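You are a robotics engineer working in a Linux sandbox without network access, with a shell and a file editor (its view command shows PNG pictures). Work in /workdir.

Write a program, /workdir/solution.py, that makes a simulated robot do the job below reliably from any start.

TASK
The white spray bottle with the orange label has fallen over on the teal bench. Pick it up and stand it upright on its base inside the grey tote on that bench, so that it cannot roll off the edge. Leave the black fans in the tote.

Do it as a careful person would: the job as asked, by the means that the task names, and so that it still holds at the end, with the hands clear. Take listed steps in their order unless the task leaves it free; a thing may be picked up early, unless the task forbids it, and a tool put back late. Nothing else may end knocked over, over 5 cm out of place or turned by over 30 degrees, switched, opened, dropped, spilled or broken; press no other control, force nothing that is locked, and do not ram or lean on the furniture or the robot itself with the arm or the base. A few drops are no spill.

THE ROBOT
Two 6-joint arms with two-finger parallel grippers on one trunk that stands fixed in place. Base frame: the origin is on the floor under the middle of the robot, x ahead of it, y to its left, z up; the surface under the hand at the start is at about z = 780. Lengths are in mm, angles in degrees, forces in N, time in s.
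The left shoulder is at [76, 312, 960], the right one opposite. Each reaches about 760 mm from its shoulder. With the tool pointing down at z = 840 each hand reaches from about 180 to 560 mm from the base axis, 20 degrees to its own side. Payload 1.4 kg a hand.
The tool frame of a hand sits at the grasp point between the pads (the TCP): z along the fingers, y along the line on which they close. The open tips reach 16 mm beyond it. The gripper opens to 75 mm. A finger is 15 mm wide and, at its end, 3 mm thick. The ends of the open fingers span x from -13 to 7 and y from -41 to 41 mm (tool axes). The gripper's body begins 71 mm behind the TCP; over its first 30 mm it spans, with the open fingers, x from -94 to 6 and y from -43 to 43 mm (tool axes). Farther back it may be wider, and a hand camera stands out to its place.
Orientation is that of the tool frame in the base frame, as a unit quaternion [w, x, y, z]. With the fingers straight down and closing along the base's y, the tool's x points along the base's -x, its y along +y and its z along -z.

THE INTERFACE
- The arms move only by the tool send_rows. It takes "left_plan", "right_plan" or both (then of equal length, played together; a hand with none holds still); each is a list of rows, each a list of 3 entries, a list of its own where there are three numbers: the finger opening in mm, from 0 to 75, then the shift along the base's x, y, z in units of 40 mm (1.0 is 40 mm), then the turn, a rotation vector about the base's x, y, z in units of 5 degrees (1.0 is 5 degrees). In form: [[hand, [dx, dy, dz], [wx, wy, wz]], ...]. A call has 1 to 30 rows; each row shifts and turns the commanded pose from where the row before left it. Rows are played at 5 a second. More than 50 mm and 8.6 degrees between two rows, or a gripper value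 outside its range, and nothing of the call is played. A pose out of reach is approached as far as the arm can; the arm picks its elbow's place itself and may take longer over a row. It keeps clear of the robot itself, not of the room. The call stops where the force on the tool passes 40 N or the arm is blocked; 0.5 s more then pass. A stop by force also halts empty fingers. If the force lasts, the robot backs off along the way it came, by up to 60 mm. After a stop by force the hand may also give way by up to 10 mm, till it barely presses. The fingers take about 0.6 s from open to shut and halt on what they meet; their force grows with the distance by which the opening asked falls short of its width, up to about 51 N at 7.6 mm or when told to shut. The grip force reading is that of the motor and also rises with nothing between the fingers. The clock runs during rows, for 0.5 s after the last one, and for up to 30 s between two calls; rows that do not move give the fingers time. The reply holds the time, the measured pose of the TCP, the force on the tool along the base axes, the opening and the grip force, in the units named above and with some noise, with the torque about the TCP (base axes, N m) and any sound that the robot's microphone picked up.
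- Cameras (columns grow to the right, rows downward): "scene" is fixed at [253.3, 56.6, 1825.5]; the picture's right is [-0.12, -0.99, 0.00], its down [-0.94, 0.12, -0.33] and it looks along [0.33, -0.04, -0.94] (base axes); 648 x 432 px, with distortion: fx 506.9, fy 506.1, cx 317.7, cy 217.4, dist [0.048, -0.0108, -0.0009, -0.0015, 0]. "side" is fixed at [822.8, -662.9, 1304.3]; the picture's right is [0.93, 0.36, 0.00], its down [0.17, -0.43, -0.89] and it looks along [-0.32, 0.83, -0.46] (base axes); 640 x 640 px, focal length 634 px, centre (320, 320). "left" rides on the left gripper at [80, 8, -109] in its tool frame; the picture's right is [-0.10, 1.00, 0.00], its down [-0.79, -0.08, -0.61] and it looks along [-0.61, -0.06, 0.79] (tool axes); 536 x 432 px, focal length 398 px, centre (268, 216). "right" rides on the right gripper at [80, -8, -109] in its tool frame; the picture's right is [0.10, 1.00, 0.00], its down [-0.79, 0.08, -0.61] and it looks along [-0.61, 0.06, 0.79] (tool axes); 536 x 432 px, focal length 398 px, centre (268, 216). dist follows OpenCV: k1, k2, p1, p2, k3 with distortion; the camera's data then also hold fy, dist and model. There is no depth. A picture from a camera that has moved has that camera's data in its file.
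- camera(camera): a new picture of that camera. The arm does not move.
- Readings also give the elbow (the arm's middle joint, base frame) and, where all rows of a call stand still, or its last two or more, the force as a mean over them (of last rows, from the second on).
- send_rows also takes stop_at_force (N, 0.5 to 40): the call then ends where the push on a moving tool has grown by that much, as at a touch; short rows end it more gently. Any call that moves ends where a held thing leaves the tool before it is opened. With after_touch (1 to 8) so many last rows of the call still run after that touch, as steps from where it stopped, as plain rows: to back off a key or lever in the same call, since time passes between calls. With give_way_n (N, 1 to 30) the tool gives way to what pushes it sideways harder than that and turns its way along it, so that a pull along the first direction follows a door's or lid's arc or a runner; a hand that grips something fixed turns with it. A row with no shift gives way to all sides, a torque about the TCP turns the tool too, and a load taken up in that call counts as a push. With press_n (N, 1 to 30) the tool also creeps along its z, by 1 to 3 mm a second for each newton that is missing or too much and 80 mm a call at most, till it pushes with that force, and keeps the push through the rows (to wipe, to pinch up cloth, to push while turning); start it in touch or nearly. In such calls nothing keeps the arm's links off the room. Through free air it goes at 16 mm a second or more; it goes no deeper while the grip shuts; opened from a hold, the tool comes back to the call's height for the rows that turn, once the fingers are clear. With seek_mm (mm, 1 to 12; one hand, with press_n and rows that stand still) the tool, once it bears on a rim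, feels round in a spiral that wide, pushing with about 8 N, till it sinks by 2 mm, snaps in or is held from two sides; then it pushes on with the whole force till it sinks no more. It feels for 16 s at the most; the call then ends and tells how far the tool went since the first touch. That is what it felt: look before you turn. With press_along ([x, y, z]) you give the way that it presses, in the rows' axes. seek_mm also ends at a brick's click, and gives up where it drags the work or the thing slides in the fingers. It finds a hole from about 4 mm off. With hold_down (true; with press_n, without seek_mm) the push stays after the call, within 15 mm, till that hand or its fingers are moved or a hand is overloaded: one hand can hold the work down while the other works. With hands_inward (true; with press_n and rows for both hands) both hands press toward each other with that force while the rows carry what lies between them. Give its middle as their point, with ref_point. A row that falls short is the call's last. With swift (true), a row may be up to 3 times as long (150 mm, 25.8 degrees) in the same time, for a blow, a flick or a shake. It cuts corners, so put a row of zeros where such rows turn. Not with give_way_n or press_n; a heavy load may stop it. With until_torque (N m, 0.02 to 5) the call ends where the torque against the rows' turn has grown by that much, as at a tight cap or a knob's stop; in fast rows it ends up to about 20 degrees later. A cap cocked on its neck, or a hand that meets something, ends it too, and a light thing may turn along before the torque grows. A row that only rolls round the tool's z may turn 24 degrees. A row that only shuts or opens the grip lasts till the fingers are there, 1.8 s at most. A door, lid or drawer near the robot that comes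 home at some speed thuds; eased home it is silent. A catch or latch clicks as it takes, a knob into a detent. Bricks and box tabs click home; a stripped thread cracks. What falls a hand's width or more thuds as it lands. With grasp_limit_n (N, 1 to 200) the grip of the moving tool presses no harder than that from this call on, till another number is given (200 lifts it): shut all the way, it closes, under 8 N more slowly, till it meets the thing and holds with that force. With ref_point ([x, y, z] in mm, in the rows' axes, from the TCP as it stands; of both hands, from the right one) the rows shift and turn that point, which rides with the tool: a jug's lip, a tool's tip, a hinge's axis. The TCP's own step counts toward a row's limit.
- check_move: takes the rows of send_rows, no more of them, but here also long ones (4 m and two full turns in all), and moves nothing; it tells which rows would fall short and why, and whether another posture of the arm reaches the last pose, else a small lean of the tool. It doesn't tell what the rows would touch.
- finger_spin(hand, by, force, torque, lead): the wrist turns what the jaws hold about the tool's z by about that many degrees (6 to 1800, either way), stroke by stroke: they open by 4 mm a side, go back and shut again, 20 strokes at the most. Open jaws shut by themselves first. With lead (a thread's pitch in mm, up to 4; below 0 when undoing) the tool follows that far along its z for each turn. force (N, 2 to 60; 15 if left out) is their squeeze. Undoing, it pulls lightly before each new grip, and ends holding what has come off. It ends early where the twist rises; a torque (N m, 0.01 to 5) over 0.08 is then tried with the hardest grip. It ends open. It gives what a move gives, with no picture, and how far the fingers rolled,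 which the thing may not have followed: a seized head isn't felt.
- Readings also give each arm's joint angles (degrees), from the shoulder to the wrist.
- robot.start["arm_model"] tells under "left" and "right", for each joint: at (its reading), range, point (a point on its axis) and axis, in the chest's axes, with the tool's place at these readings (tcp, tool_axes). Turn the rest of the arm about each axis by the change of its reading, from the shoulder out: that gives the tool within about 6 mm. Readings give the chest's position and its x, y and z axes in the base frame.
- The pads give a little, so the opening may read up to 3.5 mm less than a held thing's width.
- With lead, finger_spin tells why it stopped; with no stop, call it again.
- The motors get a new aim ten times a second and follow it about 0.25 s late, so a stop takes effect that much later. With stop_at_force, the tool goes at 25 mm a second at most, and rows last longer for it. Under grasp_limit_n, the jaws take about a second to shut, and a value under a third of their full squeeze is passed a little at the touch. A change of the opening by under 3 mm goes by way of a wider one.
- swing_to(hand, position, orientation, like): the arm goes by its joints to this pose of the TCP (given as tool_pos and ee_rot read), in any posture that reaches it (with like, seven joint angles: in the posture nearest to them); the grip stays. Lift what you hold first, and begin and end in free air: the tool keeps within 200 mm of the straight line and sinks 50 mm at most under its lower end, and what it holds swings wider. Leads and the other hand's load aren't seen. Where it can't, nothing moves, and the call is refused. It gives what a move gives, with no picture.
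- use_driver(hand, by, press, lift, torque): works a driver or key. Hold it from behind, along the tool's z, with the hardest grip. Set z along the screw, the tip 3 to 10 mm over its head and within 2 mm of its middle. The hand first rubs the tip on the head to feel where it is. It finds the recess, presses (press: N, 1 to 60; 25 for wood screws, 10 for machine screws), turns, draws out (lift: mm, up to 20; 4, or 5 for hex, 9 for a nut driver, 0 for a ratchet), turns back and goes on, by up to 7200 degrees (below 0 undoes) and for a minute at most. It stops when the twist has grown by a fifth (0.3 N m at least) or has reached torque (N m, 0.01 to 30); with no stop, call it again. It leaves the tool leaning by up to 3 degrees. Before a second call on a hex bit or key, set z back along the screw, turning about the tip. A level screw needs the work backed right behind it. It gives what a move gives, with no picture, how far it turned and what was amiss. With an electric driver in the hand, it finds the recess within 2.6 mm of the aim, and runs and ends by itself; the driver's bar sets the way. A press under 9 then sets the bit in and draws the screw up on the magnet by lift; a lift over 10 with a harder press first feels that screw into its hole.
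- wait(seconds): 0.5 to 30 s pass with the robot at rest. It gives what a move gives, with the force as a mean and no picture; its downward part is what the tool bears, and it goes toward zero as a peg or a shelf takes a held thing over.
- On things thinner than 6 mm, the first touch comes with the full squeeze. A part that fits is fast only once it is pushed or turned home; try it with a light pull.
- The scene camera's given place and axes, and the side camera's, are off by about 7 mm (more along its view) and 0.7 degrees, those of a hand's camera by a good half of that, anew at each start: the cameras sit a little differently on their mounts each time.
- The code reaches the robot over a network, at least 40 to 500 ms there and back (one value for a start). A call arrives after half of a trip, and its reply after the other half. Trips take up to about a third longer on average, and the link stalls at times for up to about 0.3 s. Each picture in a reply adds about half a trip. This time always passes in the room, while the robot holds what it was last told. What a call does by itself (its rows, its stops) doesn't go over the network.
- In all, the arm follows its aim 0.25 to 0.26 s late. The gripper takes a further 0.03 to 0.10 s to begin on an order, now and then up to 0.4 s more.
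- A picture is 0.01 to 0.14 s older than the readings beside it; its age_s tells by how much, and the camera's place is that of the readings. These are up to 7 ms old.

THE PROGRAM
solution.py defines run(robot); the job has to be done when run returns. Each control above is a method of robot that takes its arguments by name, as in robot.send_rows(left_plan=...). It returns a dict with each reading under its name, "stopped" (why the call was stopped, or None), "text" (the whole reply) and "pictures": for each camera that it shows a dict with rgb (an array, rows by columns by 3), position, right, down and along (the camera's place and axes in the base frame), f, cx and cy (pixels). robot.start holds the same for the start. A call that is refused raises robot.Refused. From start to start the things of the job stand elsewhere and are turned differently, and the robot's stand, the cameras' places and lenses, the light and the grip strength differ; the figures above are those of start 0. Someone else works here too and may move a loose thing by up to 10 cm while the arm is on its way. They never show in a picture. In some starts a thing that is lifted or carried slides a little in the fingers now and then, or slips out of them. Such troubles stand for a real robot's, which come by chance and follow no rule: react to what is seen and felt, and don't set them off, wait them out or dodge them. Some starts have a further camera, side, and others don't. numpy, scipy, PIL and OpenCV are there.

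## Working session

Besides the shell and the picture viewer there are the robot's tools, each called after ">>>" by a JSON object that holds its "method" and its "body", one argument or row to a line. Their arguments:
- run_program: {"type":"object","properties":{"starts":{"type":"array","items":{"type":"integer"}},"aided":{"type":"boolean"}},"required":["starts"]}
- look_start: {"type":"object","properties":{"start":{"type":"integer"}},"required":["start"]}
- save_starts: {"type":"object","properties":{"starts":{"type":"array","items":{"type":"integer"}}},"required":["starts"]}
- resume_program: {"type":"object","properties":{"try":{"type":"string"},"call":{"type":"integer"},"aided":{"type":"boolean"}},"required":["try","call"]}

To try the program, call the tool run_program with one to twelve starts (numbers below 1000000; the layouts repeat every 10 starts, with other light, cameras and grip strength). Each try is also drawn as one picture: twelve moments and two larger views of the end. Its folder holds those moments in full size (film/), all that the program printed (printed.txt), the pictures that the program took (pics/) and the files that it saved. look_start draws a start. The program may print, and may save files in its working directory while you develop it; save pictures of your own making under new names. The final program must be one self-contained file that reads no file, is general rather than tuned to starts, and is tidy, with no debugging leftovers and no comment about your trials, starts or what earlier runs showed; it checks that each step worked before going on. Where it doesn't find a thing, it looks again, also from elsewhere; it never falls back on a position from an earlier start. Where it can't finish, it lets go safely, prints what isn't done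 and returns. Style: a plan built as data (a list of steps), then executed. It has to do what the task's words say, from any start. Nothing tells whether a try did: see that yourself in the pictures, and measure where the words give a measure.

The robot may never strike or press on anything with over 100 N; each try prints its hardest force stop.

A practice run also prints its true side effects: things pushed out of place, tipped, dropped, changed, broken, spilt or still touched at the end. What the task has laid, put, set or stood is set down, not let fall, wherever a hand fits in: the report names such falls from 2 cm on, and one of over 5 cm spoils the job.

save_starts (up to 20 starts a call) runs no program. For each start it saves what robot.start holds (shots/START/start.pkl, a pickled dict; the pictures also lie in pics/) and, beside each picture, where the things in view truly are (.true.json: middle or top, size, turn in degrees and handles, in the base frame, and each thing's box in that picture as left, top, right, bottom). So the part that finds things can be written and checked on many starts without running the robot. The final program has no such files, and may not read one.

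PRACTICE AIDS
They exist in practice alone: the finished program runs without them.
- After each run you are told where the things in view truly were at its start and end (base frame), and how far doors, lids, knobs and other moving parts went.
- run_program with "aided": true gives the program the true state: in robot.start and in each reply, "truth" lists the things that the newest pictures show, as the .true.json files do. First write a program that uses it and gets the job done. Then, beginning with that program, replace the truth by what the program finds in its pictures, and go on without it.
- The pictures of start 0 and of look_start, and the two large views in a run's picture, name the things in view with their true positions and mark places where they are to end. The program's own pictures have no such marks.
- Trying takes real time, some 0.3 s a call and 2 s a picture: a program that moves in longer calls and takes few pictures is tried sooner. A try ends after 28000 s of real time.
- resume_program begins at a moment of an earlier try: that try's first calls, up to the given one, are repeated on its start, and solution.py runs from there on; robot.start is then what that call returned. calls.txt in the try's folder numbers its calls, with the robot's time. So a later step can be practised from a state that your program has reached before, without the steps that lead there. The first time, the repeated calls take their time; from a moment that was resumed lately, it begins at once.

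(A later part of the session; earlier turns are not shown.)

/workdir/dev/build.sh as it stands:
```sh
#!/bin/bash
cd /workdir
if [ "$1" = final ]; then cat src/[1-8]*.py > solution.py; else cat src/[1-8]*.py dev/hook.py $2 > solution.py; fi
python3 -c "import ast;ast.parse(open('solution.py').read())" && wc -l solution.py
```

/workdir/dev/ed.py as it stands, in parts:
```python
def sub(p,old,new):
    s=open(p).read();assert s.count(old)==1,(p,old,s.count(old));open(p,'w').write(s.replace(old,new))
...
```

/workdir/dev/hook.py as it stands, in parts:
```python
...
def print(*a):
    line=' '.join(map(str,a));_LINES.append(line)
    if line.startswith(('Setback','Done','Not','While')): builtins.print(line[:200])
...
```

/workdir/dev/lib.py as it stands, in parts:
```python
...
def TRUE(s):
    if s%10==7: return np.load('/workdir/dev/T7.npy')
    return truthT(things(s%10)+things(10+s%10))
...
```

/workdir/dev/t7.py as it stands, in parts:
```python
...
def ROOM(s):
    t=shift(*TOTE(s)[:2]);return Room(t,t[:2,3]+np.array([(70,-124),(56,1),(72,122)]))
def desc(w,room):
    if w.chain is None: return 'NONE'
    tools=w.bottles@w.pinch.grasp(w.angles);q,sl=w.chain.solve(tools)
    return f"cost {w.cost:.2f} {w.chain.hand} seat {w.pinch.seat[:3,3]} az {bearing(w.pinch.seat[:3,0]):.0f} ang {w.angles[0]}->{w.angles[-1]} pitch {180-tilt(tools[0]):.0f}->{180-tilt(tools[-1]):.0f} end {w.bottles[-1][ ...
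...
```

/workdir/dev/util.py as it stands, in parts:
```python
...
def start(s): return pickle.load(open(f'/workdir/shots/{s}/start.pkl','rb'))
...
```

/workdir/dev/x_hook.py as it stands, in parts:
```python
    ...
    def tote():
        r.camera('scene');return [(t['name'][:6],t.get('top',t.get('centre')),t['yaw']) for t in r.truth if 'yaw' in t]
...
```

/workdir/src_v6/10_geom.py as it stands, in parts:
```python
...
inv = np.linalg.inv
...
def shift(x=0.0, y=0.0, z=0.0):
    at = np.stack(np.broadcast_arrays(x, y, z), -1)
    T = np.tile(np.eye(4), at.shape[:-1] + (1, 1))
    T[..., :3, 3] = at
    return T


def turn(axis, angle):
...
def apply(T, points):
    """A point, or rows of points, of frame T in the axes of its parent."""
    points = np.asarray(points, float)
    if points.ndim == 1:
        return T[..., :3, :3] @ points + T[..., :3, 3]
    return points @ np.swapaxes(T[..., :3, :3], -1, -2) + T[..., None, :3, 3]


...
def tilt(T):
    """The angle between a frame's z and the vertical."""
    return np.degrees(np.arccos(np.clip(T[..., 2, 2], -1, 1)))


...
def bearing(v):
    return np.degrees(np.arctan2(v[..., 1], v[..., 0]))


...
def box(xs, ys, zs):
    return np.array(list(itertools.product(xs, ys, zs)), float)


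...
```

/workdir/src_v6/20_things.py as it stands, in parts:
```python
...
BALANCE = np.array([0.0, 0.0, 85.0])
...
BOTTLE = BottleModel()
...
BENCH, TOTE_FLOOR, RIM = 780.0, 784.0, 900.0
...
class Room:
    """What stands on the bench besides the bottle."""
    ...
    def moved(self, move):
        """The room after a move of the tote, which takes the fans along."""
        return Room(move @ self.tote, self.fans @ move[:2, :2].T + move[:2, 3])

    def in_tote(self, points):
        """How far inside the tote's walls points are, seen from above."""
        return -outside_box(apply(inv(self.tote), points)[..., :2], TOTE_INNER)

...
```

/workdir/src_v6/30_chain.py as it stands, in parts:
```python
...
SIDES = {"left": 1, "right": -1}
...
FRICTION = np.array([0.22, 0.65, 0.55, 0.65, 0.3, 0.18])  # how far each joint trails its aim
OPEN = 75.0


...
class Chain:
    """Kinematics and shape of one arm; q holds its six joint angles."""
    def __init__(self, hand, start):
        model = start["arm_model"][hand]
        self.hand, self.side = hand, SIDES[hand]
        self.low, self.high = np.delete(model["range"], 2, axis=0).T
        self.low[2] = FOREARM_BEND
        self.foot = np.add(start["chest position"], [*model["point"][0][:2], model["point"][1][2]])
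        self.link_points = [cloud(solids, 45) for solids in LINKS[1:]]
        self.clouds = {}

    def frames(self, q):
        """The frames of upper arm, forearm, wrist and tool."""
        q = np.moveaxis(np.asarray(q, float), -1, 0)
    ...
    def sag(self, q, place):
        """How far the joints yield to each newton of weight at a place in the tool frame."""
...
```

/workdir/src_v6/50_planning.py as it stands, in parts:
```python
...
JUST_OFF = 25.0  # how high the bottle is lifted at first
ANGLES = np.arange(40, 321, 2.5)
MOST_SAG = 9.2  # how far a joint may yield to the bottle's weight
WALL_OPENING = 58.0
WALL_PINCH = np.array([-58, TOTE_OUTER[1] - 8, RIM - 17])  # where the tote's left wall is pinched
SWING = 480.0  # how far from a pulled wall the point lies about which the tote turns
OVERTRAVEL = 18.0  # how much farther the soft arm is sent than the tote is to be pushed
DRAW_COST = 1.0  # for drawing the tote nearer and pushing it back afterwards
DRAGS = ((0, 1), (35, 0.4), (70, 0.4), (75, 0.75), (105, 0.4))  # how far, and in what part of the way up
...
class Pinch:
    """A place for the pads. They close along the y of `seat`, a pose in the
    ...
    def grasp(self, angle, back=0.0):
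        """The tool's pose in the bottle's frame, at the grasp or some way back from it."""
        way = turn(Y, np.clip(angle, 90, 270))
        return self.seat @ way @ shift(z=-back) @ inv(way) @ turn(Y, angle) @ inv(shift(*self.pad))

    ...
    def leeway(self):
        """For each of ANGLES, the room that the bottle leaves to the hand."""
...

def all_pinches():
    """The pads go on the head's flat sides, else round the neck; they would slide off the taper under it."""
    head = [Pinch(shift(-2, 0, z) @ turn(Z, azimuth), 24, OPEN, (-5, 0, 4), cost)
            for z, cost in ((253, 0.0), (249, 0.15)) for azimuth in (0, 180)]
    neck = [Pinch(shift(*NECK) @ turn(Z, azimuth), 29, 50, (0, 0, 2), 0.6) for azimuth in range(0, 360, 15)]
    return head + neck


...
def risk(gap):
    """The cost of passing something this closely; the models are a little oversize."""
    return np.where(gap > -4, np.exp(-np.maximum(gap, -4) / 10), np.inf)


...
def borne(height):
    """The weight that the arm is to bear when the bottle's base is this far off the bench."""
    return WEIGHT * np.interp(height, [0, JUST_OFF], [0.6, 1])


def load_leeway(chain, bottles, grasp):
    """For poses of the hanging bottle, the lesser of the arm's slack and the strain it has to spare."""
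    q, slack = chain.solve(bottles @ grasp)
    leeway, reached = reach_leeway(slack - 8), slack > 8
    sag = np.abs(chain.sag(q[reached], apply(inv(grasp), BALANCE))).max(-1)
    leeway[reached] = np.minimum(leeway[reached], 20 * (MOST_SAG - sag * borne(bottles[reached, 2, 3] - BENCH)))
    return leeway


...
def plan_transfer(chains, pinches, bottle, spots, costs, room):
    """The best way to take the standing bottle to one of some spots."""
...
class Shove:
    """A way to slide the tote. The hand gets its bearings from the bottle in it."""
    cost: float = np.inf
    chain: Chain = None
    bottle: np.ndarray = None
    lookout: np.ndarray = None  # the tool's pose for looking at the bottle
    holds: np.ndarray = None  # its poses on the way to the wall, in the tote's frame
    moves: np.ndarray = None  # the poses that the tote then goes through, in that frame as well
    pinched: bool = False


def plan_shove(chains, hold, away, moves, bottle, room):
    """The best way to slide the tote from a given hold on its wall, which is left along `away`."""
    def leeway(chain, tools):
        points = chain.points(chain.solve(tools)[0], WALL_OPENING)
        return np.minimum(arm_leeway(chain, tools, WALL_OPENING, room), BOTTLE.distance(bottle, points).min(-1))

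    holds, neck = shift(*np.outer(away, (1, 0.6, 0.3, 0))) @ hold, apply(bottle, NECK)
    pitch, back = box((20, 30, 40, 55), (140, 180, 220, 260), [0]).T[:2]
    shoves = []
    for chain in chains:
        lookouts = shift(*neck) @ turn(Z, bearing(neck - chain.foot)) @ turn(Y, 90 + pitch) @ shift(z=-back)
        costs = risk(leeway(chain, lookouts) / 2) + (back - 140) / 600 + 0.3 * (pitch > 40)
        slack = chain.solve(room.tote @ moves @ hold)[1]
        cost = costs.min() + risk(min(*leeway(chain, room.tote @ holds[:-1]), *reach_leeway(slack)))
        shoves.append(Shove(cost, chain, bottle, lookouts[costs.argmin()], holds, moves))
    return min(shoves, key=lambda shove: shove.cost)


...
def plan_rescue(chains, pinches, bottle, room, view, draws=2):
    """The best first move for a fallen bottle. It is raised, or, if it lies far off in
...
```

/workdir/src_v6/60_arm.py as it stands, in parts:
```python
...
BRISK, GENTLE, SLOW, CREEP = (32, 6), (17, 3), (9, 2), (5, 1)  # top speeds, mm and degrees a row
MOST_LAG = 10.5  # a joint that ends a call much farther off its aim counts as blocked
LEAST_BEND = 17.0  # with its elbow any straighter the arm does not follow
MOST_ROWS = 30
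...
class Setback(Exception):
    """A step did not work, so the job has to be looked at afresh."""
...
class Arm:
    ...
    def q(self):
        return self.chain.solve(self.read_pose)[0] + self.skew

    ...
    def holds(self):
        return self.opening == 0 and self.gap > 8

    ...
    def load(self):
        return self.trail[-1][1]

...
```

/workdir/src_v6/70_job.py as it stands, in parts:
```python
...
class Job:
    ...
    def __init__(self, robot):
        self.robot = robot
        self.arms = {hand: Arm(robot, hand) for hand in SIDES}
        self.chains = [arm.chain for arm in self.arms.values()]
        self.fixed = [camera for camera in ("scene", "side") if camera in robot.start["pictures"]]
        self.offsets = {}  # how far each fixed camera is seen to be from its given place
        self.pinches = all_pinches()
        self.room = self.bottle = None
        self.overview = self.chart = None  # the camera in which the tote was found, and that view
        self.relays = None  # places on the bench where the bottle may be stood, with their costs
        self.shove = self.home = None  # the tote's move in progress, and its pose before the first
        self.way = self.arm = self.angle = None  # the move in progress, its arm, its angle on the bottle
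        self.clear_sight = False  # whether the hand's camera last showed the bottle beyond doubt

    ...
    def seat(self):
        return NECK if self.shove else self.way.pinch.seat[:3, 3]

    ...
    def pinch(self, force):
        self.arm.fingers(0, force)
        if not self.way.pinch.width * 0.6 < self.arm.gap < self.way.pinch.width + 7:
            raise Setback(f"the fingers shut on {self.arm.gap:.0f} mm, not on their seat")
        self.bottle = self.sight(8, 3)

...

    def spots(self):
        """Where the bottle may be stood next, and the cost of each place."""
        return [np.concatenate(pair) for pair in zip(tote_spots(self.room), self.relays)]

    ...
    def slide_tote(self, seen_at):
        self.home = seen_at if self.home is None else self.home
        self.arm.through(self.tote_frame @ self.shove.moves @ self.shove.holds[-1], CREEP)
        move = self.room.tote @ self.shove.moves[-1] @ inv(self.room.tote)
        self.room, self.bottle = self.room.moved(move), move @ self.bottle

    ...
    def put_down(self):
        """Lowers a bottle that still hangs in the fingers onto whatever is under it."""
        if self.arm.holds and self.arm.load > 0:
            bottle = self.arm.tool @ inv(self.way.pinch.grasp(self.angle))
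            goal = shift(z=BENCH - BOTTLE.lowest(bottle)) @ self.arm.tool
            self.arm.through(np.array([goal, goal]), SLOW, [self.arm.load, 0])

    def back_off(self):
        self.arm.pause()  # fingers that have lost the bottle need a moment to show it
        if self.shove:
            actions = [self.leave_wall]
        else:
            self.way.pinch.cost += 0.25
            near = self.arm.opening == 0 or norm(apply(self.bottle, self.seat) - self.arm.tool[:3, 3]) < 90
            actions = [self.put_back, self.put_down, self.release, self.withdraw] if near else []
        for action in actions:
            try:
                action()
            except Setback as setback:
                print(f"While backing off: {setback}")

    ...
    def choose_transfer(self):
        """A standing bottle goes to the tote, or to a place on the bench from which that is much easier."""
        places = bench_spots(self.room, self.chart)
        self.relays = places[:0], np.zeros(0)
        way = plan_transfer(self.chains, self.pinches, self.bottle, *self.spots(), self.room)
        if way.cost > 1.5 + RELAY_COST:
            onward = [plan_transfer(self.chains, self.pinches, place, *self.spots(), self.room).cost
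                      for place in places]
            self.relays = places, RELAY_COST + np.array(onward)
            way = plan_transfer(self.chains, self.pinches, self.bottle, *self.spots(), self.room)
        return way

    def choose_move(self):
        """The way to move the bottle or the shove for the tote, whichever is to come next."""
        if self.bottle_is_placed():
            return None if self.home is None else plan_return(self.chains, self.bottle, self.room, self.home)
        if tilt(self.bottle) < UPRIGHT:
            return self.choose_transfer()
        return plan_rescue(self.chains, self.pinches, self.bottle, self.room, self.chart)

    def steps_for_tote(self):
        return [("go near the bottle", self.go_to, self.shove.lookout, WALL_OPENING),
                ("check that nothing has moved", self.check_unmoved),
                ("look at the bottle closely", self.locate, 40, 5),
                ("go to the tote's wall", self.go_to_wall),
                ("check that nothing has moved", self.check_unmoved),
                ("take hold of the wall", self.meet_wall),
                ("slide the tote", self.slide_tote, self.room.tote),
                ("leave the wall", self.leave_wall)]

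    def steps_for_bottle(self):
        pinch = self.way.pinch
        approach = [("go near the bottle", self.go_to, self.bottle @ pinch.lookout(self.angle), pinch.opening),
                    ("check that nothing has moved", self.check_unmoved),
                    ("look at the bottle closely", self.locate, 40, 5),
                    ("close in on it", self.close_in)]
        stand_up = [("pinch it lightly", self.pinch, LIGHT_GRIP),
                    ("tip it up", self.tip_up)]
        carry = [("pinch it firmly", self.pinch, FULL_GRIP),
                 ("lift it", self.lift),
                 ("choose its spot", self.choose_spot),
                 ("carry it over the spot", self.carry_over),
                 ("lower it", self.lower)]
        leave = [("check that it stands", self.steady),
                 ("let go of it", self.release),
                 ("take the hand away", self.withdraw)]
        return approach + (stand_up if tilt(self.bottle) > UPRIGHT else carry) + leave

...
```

```bash
cd /workdir && python3 - <<'E'
import numpy as np,sys,types,re,glob,collections
src=''.join(open(f'/workdir/src/{n}').read() for n in ['10_geom.py','20_things.py','30_chain.py','40_vision.py','50_planning.py'])
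m=types.ModuleType('m');sys.modules['m']=m;exec(src,m.__dict__)
np.set_printoptions(suppress=True,linewidth=250,precision=0)
sel=np.isin(m.ANGLES,[70,80,90,100,110,120,130,140,160,180,200,220,240,250,260,270])
print('      ',m.ANGLES[sel])
for az in (0,180):
  for z in (253,249,247,245,243):
    p=m.Pinch(m.shift(-2,0,z)@m.turn(m.Z,az),24,75.,(-5,0,4),0);print(z,az,p.leeway[sel])
np.set_printoptions(precision=1)
D=collections.defaultdict(list);S=collections.Counter()
for f in sorted(glob.glob('runs/*/dev.txt')):
    if int(f.split('/')[1][:3])<28: continue
    L=open(f).read().splitlines();seat=None
    for i,l in enumerate(L):
        w=re.search(r'way \S+ (\w+) seat \[([^\]]*)\] az (\S+) ang (\S+)->',l)
        if w: seat=(float(w[2].split()[2]),float(w[3]),float(w[4]))
        if l.startswith('Step: pinch it') and i+2<len(L):
            s=re.search(r'tcp_b \[([^\]]*)\]',L[i+2])
            if s and seat[0]>240:
                g=m.Pinch(m.shift(-2,0,seat[0])@m.turn(m.Z,seat[1]),24,75.,(-5,0,4),0).grasp(seat[2])
                D[l[15:]].append(np.array(s[1].split(),float)-g[:3,3]);S[(l[15:],seat[0],seat[1],round(seat[2],-1))]+=1
for k,v in D.items(): v=np.array(v);print(k,len(v),v.mean(0),v.std(0),v.min(0),v.max(0))
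print(sorted(S.items()))
E
sed -n '/^class View/,/^def fit_bottle/p' src/40_vision.py; sed -n '/^def refind_bottle/,/^def [a-z_]*tote/p' src/40_vision.py
```

```text
       [ 70.  80.  90. 100. 110. 120. 130. 140. 160. 180. 200. 220. 240. 250. 260. 270.]
253 0 [ 22.  24.  22.  20.  18.  20.  27.  33.  33.  34.  34.  34.  34.  33.  32. -inf]
249 0 [ 22.  24.  23.  20.  18.  17.  23.  31.  32.  33.  32.  33.  33.  32.  31. -inf]
247 0 [ 22.  24.  23.  20.  18.  16.  22.  31.  31.  31.  31.  32.  32. -inf -inf -inf]
245 0 [ 22.  24.  22.  20.  18. -inf -inf -inf -inf  31.  31.  31.  31. -inf -inf -inf]
243 0 [-inf  24.  22.  21. -inf -inf -inf -inf -inf -inf -inf  31.  31. -inf -inf -inf]
253 180 [22. 32. 34. 34. 34. 33. 33. 33. 33. 34. 34. 29. 23. 24. 19. 20.]
249 180 [ 21.  32.  33.  33.  33.  32.  31.  31.  31.  33.  32.  26.  22.  21.  17. -inf]
247 180 [ 20.  32.  33.  32.  32.  31.  31.  31.  31.  31.  31.  24.  22.  19.  16. -inf]
245 180 [-inf  31.  31.  31.  31. -inf -inf -inf -inf  31.  31.  23.  22.  17.  16. -inf]
243 180 [-inf  31.  31.  31.  31. -inf -inf -inf -inf -inf -inf  21.  22. -inf -inf -inf]
lightly 24 [-2.8 -0.8 -0.1] [1.3 2.6 1.6] [-6.2 -5.1 -5.3] [-0.   5.3  2.3]
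firmly 67 [ 1.1 -0.3  0.3] [0.9 2.4 1.8] [-2.6 -5.2 -3.2] [2.9 5.  4.3]
[(('firmly', 249.0, 0.0, 80.0), 2), (('firmly', 249.0, 0.0, 90.0), 12), (('firmly', 249.0, 0.0, 100.0), 4), (('firmly', 253.0, 0.0, 80.0), 8), (('firmly', 253.0, 0.0, 90.0), 29), (('firmly', 253.0, 0.0, 100.0), 9), (('firmly', 253.0, 0.0, 110.0), 3), (('lightly', 249.0, 0.0, 260.0), 4), (('lightly', 253.0, 0.0, 260.0), 20)]
class View:
    """A picture, where its camera stood, and the solids that may hide things in it."""

    def __init__(self, picture, correction, blockers):
        self.lens = picture
        left, _, right = np.linalg.svd(np.column_stack([picture[k] for k in ("right", "down", "along")]))
        self.axes = correction[:3, :3] @ left @ right
        self.eye = apply(correction, picture["position"])
        self.rgb = np.asarray(picture["rgb"], np.float32)[..., :3]
        red, green, blue = np.moveaxis(self.rgb, -1, 0)
        self.white = np.sqrt(self.rgb.min(2) / 255)
        self.orange = (np.clip(2 * (red - blue) / (red + 25) - 0.3, 0, 1)
                       * np.clip(6 * (red - green) / (red + 25) + 0.6, 0, 1))
        self.teal = np.clip(8 * (np.minimum(green, blue + 20) - red) / (green + 25) - 0.8, 0, 1)
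        self.blockers = list(blockers)
        self.planes = [faces(solid) for solid in self.blockers]

    def block(self, solids):
        self.planes += [faces(solid) for solid in solids]

    def project(self, points):
        local = (points - self.eye) @ self.axes
        x, y = np.moveaxis(local[..., :2] / np.maximum(local[..., 2:], 8), -1, 0)
        k1, k2, p1, p2, k3 = self.lens.get("dist", np.zeros(5))
        r = np.minimum(x * x + y * y, 1.5)
        grow = 1 + r * (k1 + r * (k2 + r * k3))
        x, y = (x * grow + 2 * p1 * x * y + p2 * (r + 2 * x * x),
                y * grow + 2 * p2 * x * y + p1 * (r + 2 * y * y))
        f = self.lens["f"]
        return np.stack([self.lens["cx"] + f * x, self.lens["cy"] + self.lens.get("fy", f) * y], -1) - 0.5

    def shows(self, pixels):
        return ((pixels > 2) & (pixels < np.array(self.white.shape[::-1]) - 3)).all(-1)

    def at_height(self, point, z):
        """Where the line of sight through a point meets a level plane."""
        return self.eye + (point - self.eye) * (z - self.eye[2]) / (point[2] - self.eye[2])

    def hidden(self, points, margin):
        """Which points lie behind a blocker, each taken as grown by a margin."""
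        hidden = np.zeros(len(points), bool)
        for planes in self.planes:
            near = planes[:, :3] @ self.eye + planes[:, 3] - margin
            far = points @ planes[:, :3].T + planes[:, 3] - margin
            crossing = near / np.where(near == far, 1e-9, near - far)
            enter = np.where(near > 0, np.where(far > 0, 2, crossing), 0).max(1)
            hidden |= enter < np.where((near <= 0) & (far > 0), crossing, 1).min(1)
        return hidden

    def unblocked(self, border=5):
        """A picture that is 0 on the blockers and some pixels round them, else 1."""
        mask = np.ones(self.white.shape, np.uint8)
        for solid in self.blockers:
            cv2.fillConvexPoly(mask, cv2.convexHull(self.project(solid).astype(np.int32)), 0)
        return cv2.erode(mask, np.ones((2 * border + 1,) * 2), borderValue=1).astype(np.float32)

    def likeness(self):
        """For and against each pixel being the bottle's white, and its orange."""
        bench = self.rgb[..., 1][self.teal > 0.9]
        level = np.median(bench) if bench.size else 130.0
        white = np.clip((self.rgb.min(2) / level - 1.05) / 0.2, -1, 1)
        seen = self.unblocked()
        return seen * white, seen * np.maximum(3 * self.orange - 1, 0.3 * white - 0.5)


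def plan_grid(z, cell, area=WORK_AREA):
    """Points of a level plane, x along the rows and y along the columns."""
    xs, ys = (np.arange(*span, cell) for span in area)
    return np.stack(np.broadcast_arrays(xs[:, None], ys, float(z)), -1)


def paint(view, bottle, shape=None, corner=0.0, scale=1.0):
    """Draws the bottle's pieces by number; also gives the edges of their outlines."""
    pixels = ((view.project(apply(bottle, BOTTLE.corners)) - corner) * scale).astype(np.float32)
    fine = np.round(pixels * 16).astype(np.int32)
    pieces, edges = np.zeros(shape or view.white.shape, np.uint8), []
    for i in BOTTLE.back_to_front(apply(inv(bottle), view.eye)):
        first, last = BOTTLE.starts[i:i + 2]
        hull = first + cv2.convexHull(pixels[first:last], returnPoints=False)[:, 0]
        cv2.fillConvexPoly(pieces, fine[hull], int(i) + 1, shift=4)
        edges += [(a, b, i + 1) for a, b in zip(hull, (*hull[1:], hull[0]))]
    return pieces, pixels, np.array(edges)


def outline(view, bottle):
    """Points on the bottle's visible outlines and colour borders: their places,
    their outward normals in the picture, and the colours inside and outside."""
    pieces, pixels, edges = paint(view, bottle)
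    run = pixels[edges[:, 1]] - pixels[edges[:, 0]]
    lengths = np.minimum(norm(run), 600) + 1e-6
    ends = np.cumsum(lengths)
    marks = np.arange(0, ends[-1], max(2.5, ends[-1] / 1500))
    k = np.searchsorted(ends, marks)
    left = ((ends[k] - marks) / lengths[k])[:, None]
    points = apply(bottle, BOTTLE.corners[edges[k, 0]] * left + BOTTLE.corners[edges[k, 1]] * (1 - left))
    normals = run[k, ::-1] * [1, -1] / (norm(run[k])[:, None] + 1e-6)
    at = view.project(points)
    inside, outside = BOTTLE.colour[edges[k, 2]], BOTTLE.colour[sample(pieces, at + 1.8 * normals)]
    keep = (sample(pieces, at - 0.8 * normals) == edges[k, 2]) & (inside != outside) & view.shows(at)
    keep &= (points - view.eye) @ view.axes[:, 2] > 25
    keep[keep] = ~view.hidden(points[keep], 3)
    return points[keep], normals[keep], inside[keep], outside[keep]


def edge_offsets(view, points, normals, inside, outside, reach):
    """How many pixels along each normal the expected edge is seen, and how surely."""
    steps = np.arange(-8, 9) * reach / 6
    lines = view.project(points)[:, None] + normals[:, None] * steps[:, None]
    orange = 0.3 * sample(view.orange, lines)
    signal = np.where((inside == ORANGE)[:, None], orange,
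                      np.where((outside == ORANGE)[:, None], -orange, sample(view.white, lines)))
    drop = np.maximum(signal[:, :-4] + signal[:, 1:-3] - signal[:, 3:-1] - signal[:, 4:], 0) / 2
    steps = steps[2:-2]
    best = np.clip((drop * np.exp(-0.7 * (steps / reach) ** 2)).argmax(1), 1, len(steps) - 2)
    before, peak, after = (drop[np.arange(len(best)), best + i] for i in (-1, 0, 1))
    part = np.clip((after - before) / (2 * np.maximum(2 * peak - before - after, 1e-3)), -1, 1)
    return steps[best] + part * reach / 6, np.clip(peak / 0.08, 0, 1) ** 2


def agreement(view, bottle):
    """The share of the bottle's visible outline that the picture confirms."""
    seen = outline(view, bottle)
    if len(seen[0]) < 25:
        return 0.0
    near = max(1.5, 0.8 * view.lens["f"] / norm(seen[0] - view.eye).min())
    offsets, sure = edge_offsets(view, *seen, 2 * near)
    return float(np.mean(sure * (np.abs(offsets) < near)))


def fit_bottle(views, guess, anchor=MIDDLE, loose=(30, 10), drift=0.01, floor=None, first=20):
def refind_bottle(view, guess, anchor, span, loose):
    """The bottle's pose within `span` mm and `loose` degrees of a guess, and its agreement."""
    white, orange = (cv2.resize(m, None, fx=0.5, fy=0.5, interpolation=cv2.INTER_AREA) for m in view.likeness())
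    steps = np.linspace(-span, span, 2 * int(span / 8) + 1)
    tries = shift(*(box(steps, steps, (-span / 2, 0, span / 2)) @ view.axes.T).T) @ guess
    drawings = (BOTTLE.colour[paint(view, bottle, white.shape, 0.5, 0.5)[0]] for bottle in tries)
    by_white, by_orange = np.array([(white[d == WHITE].sum(), orange[d == ORANGE].sum()) for d in drawings]).T
    best = {*np.argsort(-by_orange)[:3], *np.argsort(-by_white - by_orange)[:2]}
    fits = [fit_bottle([view], start, anchor, (span, loose), first=8)[0] for start in (guess, *tries[sorted(best)])]
    return max(((fit, agreement(view, fit)) for fit in fits), key=lambda pair: pair[1])


def rim_lines(inset):
    """Points along the tote's four sides, this far inside its outline."""
    x, y = TOTE_OUTER - inset
    along = np.linspace(-0.93, 0.93, 24)
    sides = [(s * x, along * y) for s in (-1, 1)] + [(along * x, s * y) for s in (-1, 1)]
    return np.array([np.column_stack(np.broadcast_arrays(a, b, RIM)) for a, b in sides])


def rim_match(view, totes, blur):
    """How well each of some poses lays the tote's rim on a light band round a grey inside."""
    soft = cv2.GaussianBlur(view.rgb, (0, 0), blur)
    seen = view.unblocked()
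    insets = (-4.5, 2.5, RIM_WIDTH - 2.5, RIM_WIDTH + 4.5)
    lines = [view.project(apply(totes, rim_lines(inset).reshape(-1, 3))) for inset in insets]
    beyond, outer, inner, within = (np.log(sample(soft, line) + 10) for line in lines)
    contrast = np.minimum(norm(outer - beyond), 0.35) + np.clip((inner - within).sum(-1) / 1.7, -0.1, 0.35)
    known = sample(seen, lines[0]) * view.shows(lines[0])
    sides = (contrast * known + 0.1 * (1 - known)).reshape(len(totes), 4, -1).mean(-1)
    green = sample(view.teal, np.concatenate(lines[2:], 1)).mean(-1)
    return np.sqrt(np.maximum(sides, 0)).mean(-1) - green


def tote_guesses(view):
```

```bash
cd /workdir && python3 - <<'E'
exec(open('dev/ed.py').read())
P,A,J,C='src/50_planning.py','src/60_arm.py','src/70_job.py','src/30_chain.py'
# A: seats
sub(P,'''def all_pinches():
    """The pads go on the head's flat sides, else round the neck; they would slide off the taper under it."""
    head = [Pinch(shift(-2, 0, z) @ turn(Z, azimuth), 24, OPEN, (-5, 0, 4), cost)
            for z, cost in ((253, 0.0), (249, 0.15)) for azimuth in (0, 180)]''',
'''def all_pinches(heights):
    """The pads go on the head's flat sides, else round the neck; they would slide off the taper under it."""
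    head = [Pinch(shift(-2, 0, z) @ turn(Z, azimuth), 24, OPEN, (-5, 0, 4), cost)
            for z, cost in zip(heights, (0.0, 0.15)) for azimuth in (0, 180)]''')
sub(P,'''ANGLES = np.arange(40, 321, 2.5)
MOST_SAG = 9.2  # how far a joint may yield to the bottle's weight
''','''ANGLES = np.arange(40, 321, 2.5)
TIPPING_SEATS = (253, 249)  # heights on the bottle's head at which the pads swivel clear of its collar
CARRYING_SEATS = (245, 247)  # lower ones, which leave it more way to slide
HIGHEST_SEAT = 255.0  # held any nearer its top, the bottle is not carried off
MOST_SAG = 9.2  # how far a joint may yield to the bottle's weight
MOST_LAG = 10.5  # a joint that ends a call much farther off its aim counts as blocked
''')
sub(A,'''MOST_LAG = 10.5  # a joint that ends a call much farther off its aim counts as blocked
''','')
sub(J,"        self.pinches = all_pinches()\n","        self.tipping, self.carrying = all_pinches(TIPPING_SEATS), all_pinches(CARRYING_SEATS)\n")
s=open(J).read()
s=s.replace("plan_transfer(self.chains, self.pinches,","plan_transfer(self.chains, self.carrying,").replace("plan_rescue(self.chains, self.pinches,","plan_rescue(self.chains, self.tipping,")
open(J,'w').write(s)
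# B: grip check
sub(J,'''    def spots(self):''','''    def check_grip(self):
        if apply(self.grasp, self.way.pinch.pad)[2] > HIGHEST_SEAT:
            raise Setback("the bottle is sliding out of the fingers")

    def spots(self):''')
sub(J,'''                 ("lift it", self.lift),
''','''                 ("lift it", self.lift),
                 ("check the grip", self.check_grip),
''')
# C: bias
sub(C,'''        self.clouds = {}

''','''        self.clouds = {}
        self.bias = np.zeros(6)  # how far the joints were from their readings when a carry last failed

''')
sub(P,'''    sag = np.abs(chain.sag(q[reached], apply(inv(grasp), BALANCE))).max(-1)
    leeway[reached] = np.minimum(leeway[reached], 20 * (MOST_SAG - sag * borne(bottles[reached, 2, 3] - BENCH)))
    return leeway
''','''    sag = chain.sag(q[reached], apply(inv(grasp), BALANCE)) * borne(bottles[reached, 2, 3:] - BENCH)
    to_block = MOST_LAG - np.abs(sag + chain.bias)  # a block is only likely, so passing this counts less
    spare = np.minimum(MOST_SAG - np.abs(sag), np.maximum(to_block, to_block / 25)).min(-1)
    leeway[reached] = np.minimum(leeway[reached], 20 * spare)
    return leeway
''')
sub(J,'''        if self.shove:
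            actions = [self.leave_wall]
''','''        if self.arm.holds and self.arm.load > 0:
            self.arm.chain.bias = np.clip(self.arm.skew, -4, 4)
        if self.shove:
            actions = [self.leave_wall]
''')
E
grep -n "pinches" src/70_job.py; cat dev/lib.py | head -40; sed -n 1,40p dev/t17.py
```

```text
33:        self.tipping, self.carrying = all_pinches(TIPPING_SEATS), all_pinches(CARRYING_SEATS)
import sys,glob,time,os
sys.path.insert(0,'/workdir/dev')
from util import *
for f in sorted(glob.glob('/workdir/src/[1-8]*.py')): exec(compile(open(f).read(),f,'exec'))
def qof(st,h): return np.delete(st['arm_model'][h]['at'],2)
def blockers(st): return [s for h in SIDES for s in Chain(h,st).solids(qof(st,h),75)]
def TRUE(s):
    if s%10==7: return np.load('/workdir/dev/T7.npy')
    return truthT(things(s%10)+things(10+s%10))
def TOTE(s): return np.array([t for t in things(s%10) if 'top' in t][0]['top'])
def overlay(V,T,size=380):
    im=V.rgb.astype('u1');P,n,kind,_=outline(V,T);p=V.project(P);al=V.project(apply(T,BOTTLE.corners))
    lo=np.maximum(al.min(0)-8,0);hi=np.minimum(al.max(0)+8,im.shape[1::-1]);k=size/max(hi-lo);c=(lo+hi)/2
    A=np.array([[k,0,size/2-k*c[0]],[0,k,size/2-k*c[1]]]);im=cv2.warpAffine(im,A,(size,size),flags=cv2.INTER_CUBIC)
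    for q,kk in zip(p@A[:,:2].T+A[:,2],kind): cv2.circle(im,(int(round(q[0])),int(round(q[1]))),1,(255,0,0) if kk==WHITE else (0,0,255),-1)
    return im
ALL=sorted([int(os.path.basename(d)) for d in glob.glob('/workdir/shots/*')],key=lambda s:(s%10,s))
# coverage of the planner for fallen bottles
from t7 import *
import pickle
is_bare=lambda v,p:np.ones(p.shape[:-2],bool)
import lib; lib.is_bare=is_bare
def lying(rng,room,kind):
    while True:
        yaw=rng.uniform(-180,180)
        if kind=='bench':
            c=np.array([rng.uniform(330,600),rng.uniform(-100,330)])
        else: c=apply(room.tote,np.array([rng.uniform(-110,40),rng.uniform(-150,150),0]))[:2]
        roll=rng.choice([90,-90])
        R=turn(Z,yaw)@turn(Y,90)@turn(Z,roll)
        if kind=='lean':
            R=turn(Z,yaw)@turn(Y,90-rng.uniform(22,50))@turn(Z,roll)
        B=shift(*c)@R@shift(z=-100)
        B=shift(z=(BENCH if kind=='bench' else TOTE_FLOOR)-BOTTLE.lowest(B))@B
        g=room.gap_to(B)
        inside=room.in_tote(apply(B,BOTTLE.points))
        if kind=='bench' and g>0 and inside.max()<0: return B
        if kind=='flat' and g>-2 and inside.min()>-2: return B
        if kind=='lean' and room.in_tote(B[:3,3])>0:
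            P_=apply(B,BOTTLE.points);d=room.distance(P_);i=d.argmin()
            if -2<d[i]<1.5 and P_[i,2]>RIM-8 and apply(inv(B),P_[i])[2]>100: return B
def solve(chains,B,room):
    out=[]
    for k in range(5):
        w=plan_rescue(chains,P,B,room,None)
        if isinstance(w,Shove):
            out.append('L' if w.holds[-1][1,3]>0 else 'R');m=room.tote@w.moves[-1]@inv(room.tote);room=room.moved(m);B=m@B
        else: return out+[f'{w.cost:.1f}'],w
    return out,w
if __name__=='__main__':
  for kind,lay,drawn,n in eval(sys.argv[1]):
    rng=np.random.default_rng(lay);st=start(lay);chains=[Chain(h,st) for h in SIDES];room=ROOM(lay)
    if drawn: room=room.moved(shift(630,55)@turn(Z,16)@inv(room.tote))
    ok=0;res=[];t=time.time()
    for i in range(n):
        B=lying(rng,room,kind);o,w=solve(chains,B,room);ok+=w.cost<np.inf
        nb=apply(inv(room.tote) if kind!='bench' else np.eye(4),apply(B,NECK))[:2].round().astype(int).tolist()
```

```bash
cd /workdir && python3 - <<'E'
exec(open('dev/ed.py').read())
P,A,J,C='src/50_planning.py','src/60_arm.py','src/70_job.py','src/30_chain.py'
sub(P,'''    lookout: np.ndarray = None  # the tool's pose for looking at the bottle
''','''    lookouts: np.ndarray = None  # the tool's poses for looking at the bottle, the best first
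''')
sub(P,'''def plan_shove(chains,''','''def hidden_share(eyes, bottle, room):
    """How much of the bottle's neck and head the tote's walls hide from each of some eyes."""
    points, eyes = apply(bottle, BOTTLE.points[BOTTLE.points[:, 2] > 160]), eyes[:, None]
    part = np.clip((RIM - points[:, 2]) / np.maximum(eyes[..., 2] - points[:, 2], 1), 0, 1)
    return np.mean((part > 0) & (room.in_tote(points + part[..., None] * (eyes - points)) < 0), -1)


def plan_shove(chains,''')
sub(P,'''    pitch, back = box((20, 30, 40, 55), (140, 180, 220, 260), [0]).T[:2]
    shoves = []
    for chain in chains:
        lookouts = shift(*neck) @ turn(Z, bearing(neck - chain.foot)) @ turn(Y, 90 + pitch) @ shift(z=-back)
        costs = risk(leeway(chain, lookouts) / 2) + (back - 140) / 600 + 0.3 * (pitch > 40)
''','''    pitch, back = box((20, 30, 40, 55, 75, 90), (140, 180, 220, 260), [0]).T[:2]
    aims = turn(Y, 90 + pitch) @ shift(x=4.5 * np.maximum(pitch - 55, 0), z=-back)
    shoves = []
    for chain in chains:
        lookouts = shift(*neck) @ turn(Z, bearing(neck - chain.foot)) @ aims
        costs = (risk(leeway(chain, lookouts) / 2) + (back - 140) / 600 + np.interp(pitch, (40, 55, 90), (0, 0.3, 0.6))
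                 + 3 * hidden_share(apply(lookouts, LENS), bottle, room))
        lookouts = lookouts[np.argsort(costs)][np.sort(costs) <= costs.min() + 1]
''')
sub(P,"Shove(cost, chain, bottle, lookouts[costs.argmin()], holds, moves)","Shove(cost, chain, bottle, lookouts, holds, moves)")
sub(C,"OPEN = 75.0\n","LENS = np.array([80.0, 0.0, -109.0])  # about where a hand's camera sits in its tool frame\nOPEN = 75.0\n")
sub(J,'''        return [("go near the bottle", self.go_to, self.shove.lookout, WALL_OPENING),''',
'''        lookout = self.shove.lookouts[self.misses % len(self.shove.lookouts)]
        return [("go near the bottle", self.go_to, lookout, WALL_OPENING),''')
sub(J,'''        self.way = self.arm = self.angle = None''','''        self.misses = 0  # how often such a move has failed since the tote last slid
        self.way = self.arm = self.angle = None''')
sub(J,'''        self.home = seen_at if self.home is None else self.home
''','''        self.home, self.misses = seen_at if self.home is None else self.home, 0
''')
sub(J,'''        if self.shove:
            actions = [self.leave_wall]
''','''        if self.shove:
            self.misses += 1
            actions = [self.leave_wall]
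''')
E
sed -n 1,22p dev/t7.py; grep -n -E "t=? ?1(3|4|5)[0-9]\.| 1[345][0-9]\.[0-9] " runs/044_start411/calls.txt | head; sed -n 48,58p runs/044_start411/calls.txt | cut -c1-150
```

```text
from lib import *
np.set_printoptions(suppress=True,linewidth=200,precision=2)
def ROOM(s):
    t=shift(*TOTE(s)[:2]);return Room(t,t[:2,3]+np.array([(70,-124),(56,1),(72,122)]))
def desc(w,room):
    if w.chain is None: return 'NONE'
    tools=w.bottles@w.pinch.grasp(w.angles);q,sl=w.chain.solve(tools)
    return f"cost {w.cost:.2f} {w.chain.hand} seat {w.pinch.seat[:3,3]} az {bearing(w.pinch.seat[:3,0]):.0f} ang {w.angles[0]}->{w.angles[-1]} pitch {180-tilt(tools[0]):.0f}->{180-tilt(tools[-1]):.0f} end {w.bottles[-1][:3,3].round()} yaw {bearing(w.bottles[-1][:3,0]):.0f} top {w.bottles[:,2,3].max():.0f} gap {room.gap_to(w.bottles[-1]):.0f} slack {sl.min():.0f} lee {arm_leeway(w.chain,tools,w.pinch.width,room).min():.0f} load {load_leeway(w.chain,w.bottles,w.pinch.grasp(w.angles[0])).round() if len(w.bottles)<8 else 0} lean {tilt(w.bottles[-2]):.0f} q5 {q[:,4].round() if len(q)<8 else q[[0,-1],4].round()}"
P=all_pinches()
if __name__=='__main__':
  for s in range(8):
    st=start(s);chains=[Chain(h,st) for h in SIDES];room=ROOM(s);B=TRUE(s);t=time.time()
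    if tilt(B)>10:
        w=plan_raise(chains,P,B,room);print(s,'raise',desc(w,room),round(time.time()-t,1));t=time.time()
        if w.chain is None: continue
        print('   ',w.angles)
        B=w.bottles[-1]
    w=plan_transfer(chains,P,B,*tote_spots(room),room);print(s,'carry',desc(w,room),round(time.time()-t,1))
40:40 130.4 s send_rows
41:41 133.7 s send_rows
42:42 138.1 s send_rows
43:43 142.5 s send_rows
44:44 142.6 s camera
48 177.6 s camera
49 178.1 s camera
50 180.8 s wait
51 182.2 s send_rows
52 184.8 s send_rows
53 188.2 s send_rows
54 191.6 s send_rows
55 191.7 s camera
56 219.6 s send_rows
57 223.8 s send_rows
58 223.9 s camera
```

```bash
cd /workdir && sed -i 's/^P=all_pinches()/P=all_pinches(TIPPING_SEATS);PC=all_pinches(CARRYING_SEATS)/; s/plan_transfer(chains,P,/plan_transfer(chains,PC,/' dev/t7.py && cd dev && python3 t7.py 2>&1 | grep carry | cut -c1-215; cat > t20.py <<'E'
from t7 import *
import pickle,lib
lib.is_bare=lambda v,p:np.ones(p.shape[:-2],bool)
L=pickle.load(open('/workdir/runs/044_start411/log.pkl','rb'));e=[l for l in L if l['camera']=='left'][-1]
B=e['guess'];room=Room(*e['room']);chains=[Chain(h,start(1)) for h in SIDES]
def show(B,room,chains):
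  for k in range(4):
    w=plan_rescue(chains,P,B,room,None)
    if not isinstance(w,Shove): print('raise',desc(w,room)[:150]);break
    print('shove',round(w.cost,2),w.chain.hand,w.holds[-1][:3,3],[(t[:3,3].round().tolist(),round(90-float(180-tilt(t)))) for t in w.lookouts[:4]],hidden_share(apply(w.lookouts,LENS),B,room)[:4],len(w.lookouts))
    m=room.tote@w.moves[-1]@inv(room.tote);room=room.moved(m);B=m@B
show(B,room,chains)
show(TRUE(7),ROOM(7),[Chain(h,start(7)) for h in SIDES])
E
python3 t20.py
```

```text
0 carry cost 1.02 left seat [ -2.   0. 245.] az 0 ang 90.0->90.0 pitch 90->90 end [707. 102. 784.] yaw 30 top 945 gap 28 slack 23 lee 25 load [32. 19. 19. 19. 21.] lean 10 q5 [125. 155. 155. 151. 150.] 4.0
1 carry cost 0.96 left seat [ -2.   0. 245.] az 0 ang 100.0->100.0 pitch 80->80 end [682. 105. 784.] yaw 30 top 945 gap 35 slack 19 lee 23 load [25. 17. 17. 15. 20.] lean 10 q5 [103. 157. 157. 150. 148.] 2.2
2 carry cost 0.83 left seat [ -2.   0. 245.] az 0 ang 90.0->90.0 pitch 90->90 end [689. 128. 784.] yaw -60 top 943 gap 39 slack 25 lee 22 load [31. 21. 21. 23. 26.] lean 6 q5 [118.  27.  27.  32.  32.] 3.2
3 carry cost 0.99 left seat [ -2.   0. 245.] az 0 ang 90.0->90.0 pitch 90->90 end [666.  14. 784.] yaw -75 top 945 gap 37 slack 20 lee 22 load [32. 16. 16. 20. 21.] lean 10 q5 [107.  22.  22.  26.  27.] 2.9
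4 carry cost 0.77 left seat [ -2.   0. 245.] az 0 ang 100.0->100.0 pitch 80->80 end [674. 302. 784.] yaw 45 top 943 gap 32 slack 24 lee 28 load [28. 20. 20. 25. 28.] lean 6 q5 [104. 154. 154. 148. 146.] 0.8
5 carry cost 1.92 left seat [ -2.   0. 245.] az 0 ang 80.0->80.0 pitch 100->100 end [724.  12. 784.] yaw 15 top 945 gap 25 slack 9 lee 7 load [17. 21. 27.  2.  5.] lean 10 q5 [111. 141. 141. 138. 138.] 4.8
6 carry cost 1.04 left seat [ -2.   0. 245.] az 0 ang 90.0->90.0 pitch 90->90 end [724. 135. 784.] yaw -60 top 945 gap 34 slack 20 lee 24 load [28. 18. 18. 16. 16.] lean 10 q5 [101.  24.  24.  31.  32.] 2.3
shove 11.69 left [-58. 192. 883.] [([536.0, 79.0, 1022.0], 55), ([557.0, 70.0, 990.0], 55), ([499.0, 97.0, 919.0], 30), ([518.0, 87.0, 951.0], 40)] [0.69 0.79 1.   1.  ] 12
shove 7.74 left [-58. 192. 883.] [([472.0, 78.0, 1022.0], 55), ([485.0, 71.0, 960.0], 75), ([492.0, 67.0, 990.0], 55), ([512.0, 56.0, 957.0], 55)] [0.31 0.19 0.4  0.53] 5
raise cost 5.06 right seat [  0.   0. 198.] az -75 ang 247.5->245.0 pitch 29->65 end [455. 106. 784.] yaw -121 top 817 gap 21 slack 3 lee 0 load 0 lean 6 q5
shove 3.91 left [-58. 192. 883.] [([656.0, 210.0, 986.0], 30), ([691.0, 205.0, 966.0], 30), ([622.0, 216.0, 1006.0], 30), ([606.0, 218.0, 971.0], 20)] [0. 0. 0. 0.] 11
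raise cost 2.68 left seat [  0.   0. 198.] az 90 ang 65.0->92.5 pitch 51->88 end [508. 143. 784.] yaw -70 top 809 gap 14 slack 30 lee 13 load 0 lean 4 q5 [1
```

```bash
cd /workdir && dev/build.sh dev && awk 'length>116{print FILENAME": "FNR": "length}' src/*.py
```

```text
1821 solution.py
src/50_planning.py: 300: 119
```

>>> {"method": "resume_program", "body": {
  "try": "044_start411",
  "call": 44,
  "aided": true
}}

```text
start 411: the program ran to its end; ended at 337 s after 63 calls; force stops 0; side effects: none; picture: runs/045_start411/film.png
truly, at the start (base frame, mm): spray bottle middle [340.0, 204.0, 833.0], turned -78.0 degrees; grey fan tote 3 top [730.0, 43.0, 784.0], turned 0.0 degrees; spare fan middle [787.0, 45.0, 793.0], turned 45.0 degrees; spray bottle trigger middle [249.0, 207.0, 799.0], turned to -0.0 degrees (shut 0.0, open 20.0)
truly, at the end (base frame, mm): spray bottle middle [678.0, 3.0, 919.0], turned -106.0 degrees; grey fan tote 3 top [730.0, 43.0, 784.0], turned 0.0 degrees; spare fan middle [787.0, 45.0, 793.0], turned 45.0 degrees
truly, parts that move: spray bottle trigger turns from 0 (shut) to 20 (open) degrees: -0 at the start, -0 to -0 on the way, -0 at the end
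NO SIDE CAMERA
Setback: the way is out of the arm's reach
While backing off: the way is out of the arm's reach
Setback: the move was stopped in row 30 (right hand): the arm was blocked; the commanded pose is now the measured one
Done: the bottle stands upright in the tote.
```

```bash
cd /workdir && grep -E "^(Step: (pinch|lift|carry|lower|tip|slide|take hold)|Setback|While|   (look|way|shove))|     move .* w=[1-9]|skew \[" runs/045_start411/dev.txt | cut -c1-240 | head -40
```

```text
   look True scene tote (array([716.,  53.]), 0.7, [[777.0, 52.0], [787.0, 170.0], [787.0, -67.0]]) bottle [461.  66. 810.] up [-57.   9.  -0.] yaw -99 | mid err [-16.   6.   2.] 16s
   look True scene tote (array([716.,  53.]), 0.7, [[777.0, 52.0], [787.0, 170.0], [787.0, -67.0]]) bottle [461.  66. 811.] up [-57.   9.  -0.] yaw -99 | mid err [-16.   6.   2.] 26s
   way 3.19 right seat [  0.   0. 198.] az 90 ang 267.5->242.5 end [413.  43. 780.] up [-0.  0. 57.] yaw -162 top 811 lean 6 2s
     skew [ 4.3 -1.5  1.4] offs [[1.0, 3.0, 3.0]] miss [ 0.6 -1.4 -2.2]
Step: pinch it lightly
Step: tip it up
     observe [448.  36. 786.] up [-7.  4. 57.] yaw -166 skew [ 4.3 -1.5  1.4] offs [[-3.0, 6.0, -1.0]] fans 3 tote [713.  59.] | err head [-17.  10.   1.] base [-16.  14.   1.] rot [ 1.  -0.2  0.8] true tilt 8.3
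     observe [450.  34. 786.] up [ 0. -0. 57.] yaw -168 skew [ 4.3 -1.5  1.4] offs [[-1.0, 5.0, -1.0]] fans 3 tote [715.  57.] | err head [-14.   7.   6.] base [-14.  14.   6.] rot [ 1.7 -0.1  1.4] true tilt 1.3
Setback: the way is out of the arm's reach
While backing off: the way is out of the arm's reach
   look False scene tote (array([716.,  53.]), 0.7, [[777.0, 52.0], [787.0, 170.0], [787.0, -67.0]]) bottle None 11s
   look True scene tote (array([716.,  53.]), 0.7, [[777.0, 52.0], [787.0, 170.0], [787.0, -67.0]]) bottle [451.  23. 780.] up [-0. -0. 57.] yaw -165 | mid err [-14.   5.   0.] 9s
   way 0.77 right seat [ -2.   0. 245.] az 180 ang 90.0->90.0 end [652.  10. 784.] up [ 0.  0. 57.] yaw -104 top 945 lean 10 4s
     skew [ 3.2 -2.2  0.1] offs [[0.0, 4.0, 11.0]] miss [-2.1 -1.3 -0.2]
Step: pinch it firmly
Step: lift it
     move r t=292.7 n=9 w=8.0 at [ 452.   24. 1056.] err [-0.3  0.2  0.8] [0.  0.3 0. ] dq [ 0.  -0.1 -0.1  0.1  0.   0.3] gap 24.0 model [ 2.8  2.2  6.3 -0.3] q [ 22.  21. 109. -42.  24.   2.] lag [2.4 1.4 5.7 0.1]
     move r t=297.8 n=8 w=8.0 at [ 455.   22. 1180.] err [ 3.2 -0.7 -5. ] [-0.3 -0.  -0.5] dq [-0.1  0.3  0.4 -0.   0.4 -0.7] gap 24.0 model [ 2.8  2.4  6.3 -0.2] q [ 22.  15.  87. -13.  25.   0.] lag [ 2.3  1.5  5.9 -0.5]
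     observe [442.  26. 937.] up [ 2.  0. 57.] yaw -92 skew [ 3.5 -2.2  2.3] offs [[-6.0, 6.0, 13.0]] fans 3 tote [712.  56.] | err head [-19.  10.  13.] base [-18.  12.  13.] rot [ 0.5 -0.2  1.6] true tilt 2.5
   way 0.55 right seat [ -2.   0. 245.] az 180 ang 90.0->90.0 end [656.  13. 784.] up [ 0.  0. 57.] yaw -104 top 945 lean 10 0s
Step: carry it over the spot
     move r t=302.1 n=8 w=8.0 at [ 512.   10. 1187.] err [-4.8  2.4  4.2] [0.2 0.1 0.7] dq [ 0.4 -0.5 -0.   0.  -0.3  0.5] gap 24.0 model [ 3.1  2.4  6.8 -0.8] q [ 18.  24.  77. -18.  25.   4.] lag [ 2.9  1.9  6.3 -0.1]
     move r t=304.5 n=1 w=8.0 at [ 517.    7. 1181.] err [ 0.4 -0.4 -1.4] [-0.2  0.3 -0.1] dq [-0.   0.  -0.1  0.8  0.  -0.3] gap 24.0 model [ 3.1  2.4  6.8 -0.8] q [ 18.  25.  77. -18.  26.   4.] lag [ 2.5  1.9  6.3 -0.4]
     observe [522.  21. 943.] up [-1. -2. 57.] yaw -97 skew [ 2.  -1.8  4. ] offs [[-6.0, 5.0, 19.0]] fans 3 tote [713.  58.] | err head [-18.  10.  18.] base [-18.  13.  18.] rot [ 0.6 -0.1  1. ] true tilt 1.9
Step: lower it
     move r t=312.6 n=12 w=8.0 at [ 660.    8. 1045.] err [  1.4  -1.3 -13.8] [-0.4  2.9  0. ] dq [-0.2  1.4 -0.8  1.7 -0.2  0.7] gap 23.7 model [ 1.4  0.   1.7 -0.2] q [ 15.  61.  44. -14.  30.   2.] lag [ 3.3  1.8  7.3 -0.4]
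Setback: the move was stopped in row 30 (right hand): the arm was blocked; the commanded pose is now the measured one
   look True scene tote (array([716.,  53.]), 0.6, [[774.0, 50.0], [785.0, 170.0], [787.0, -70.0]]) bottle [664.   8. 784.] up [-0.  0. 57.] yaw -105 | mid err [-13.   9.   0.] 10s
```

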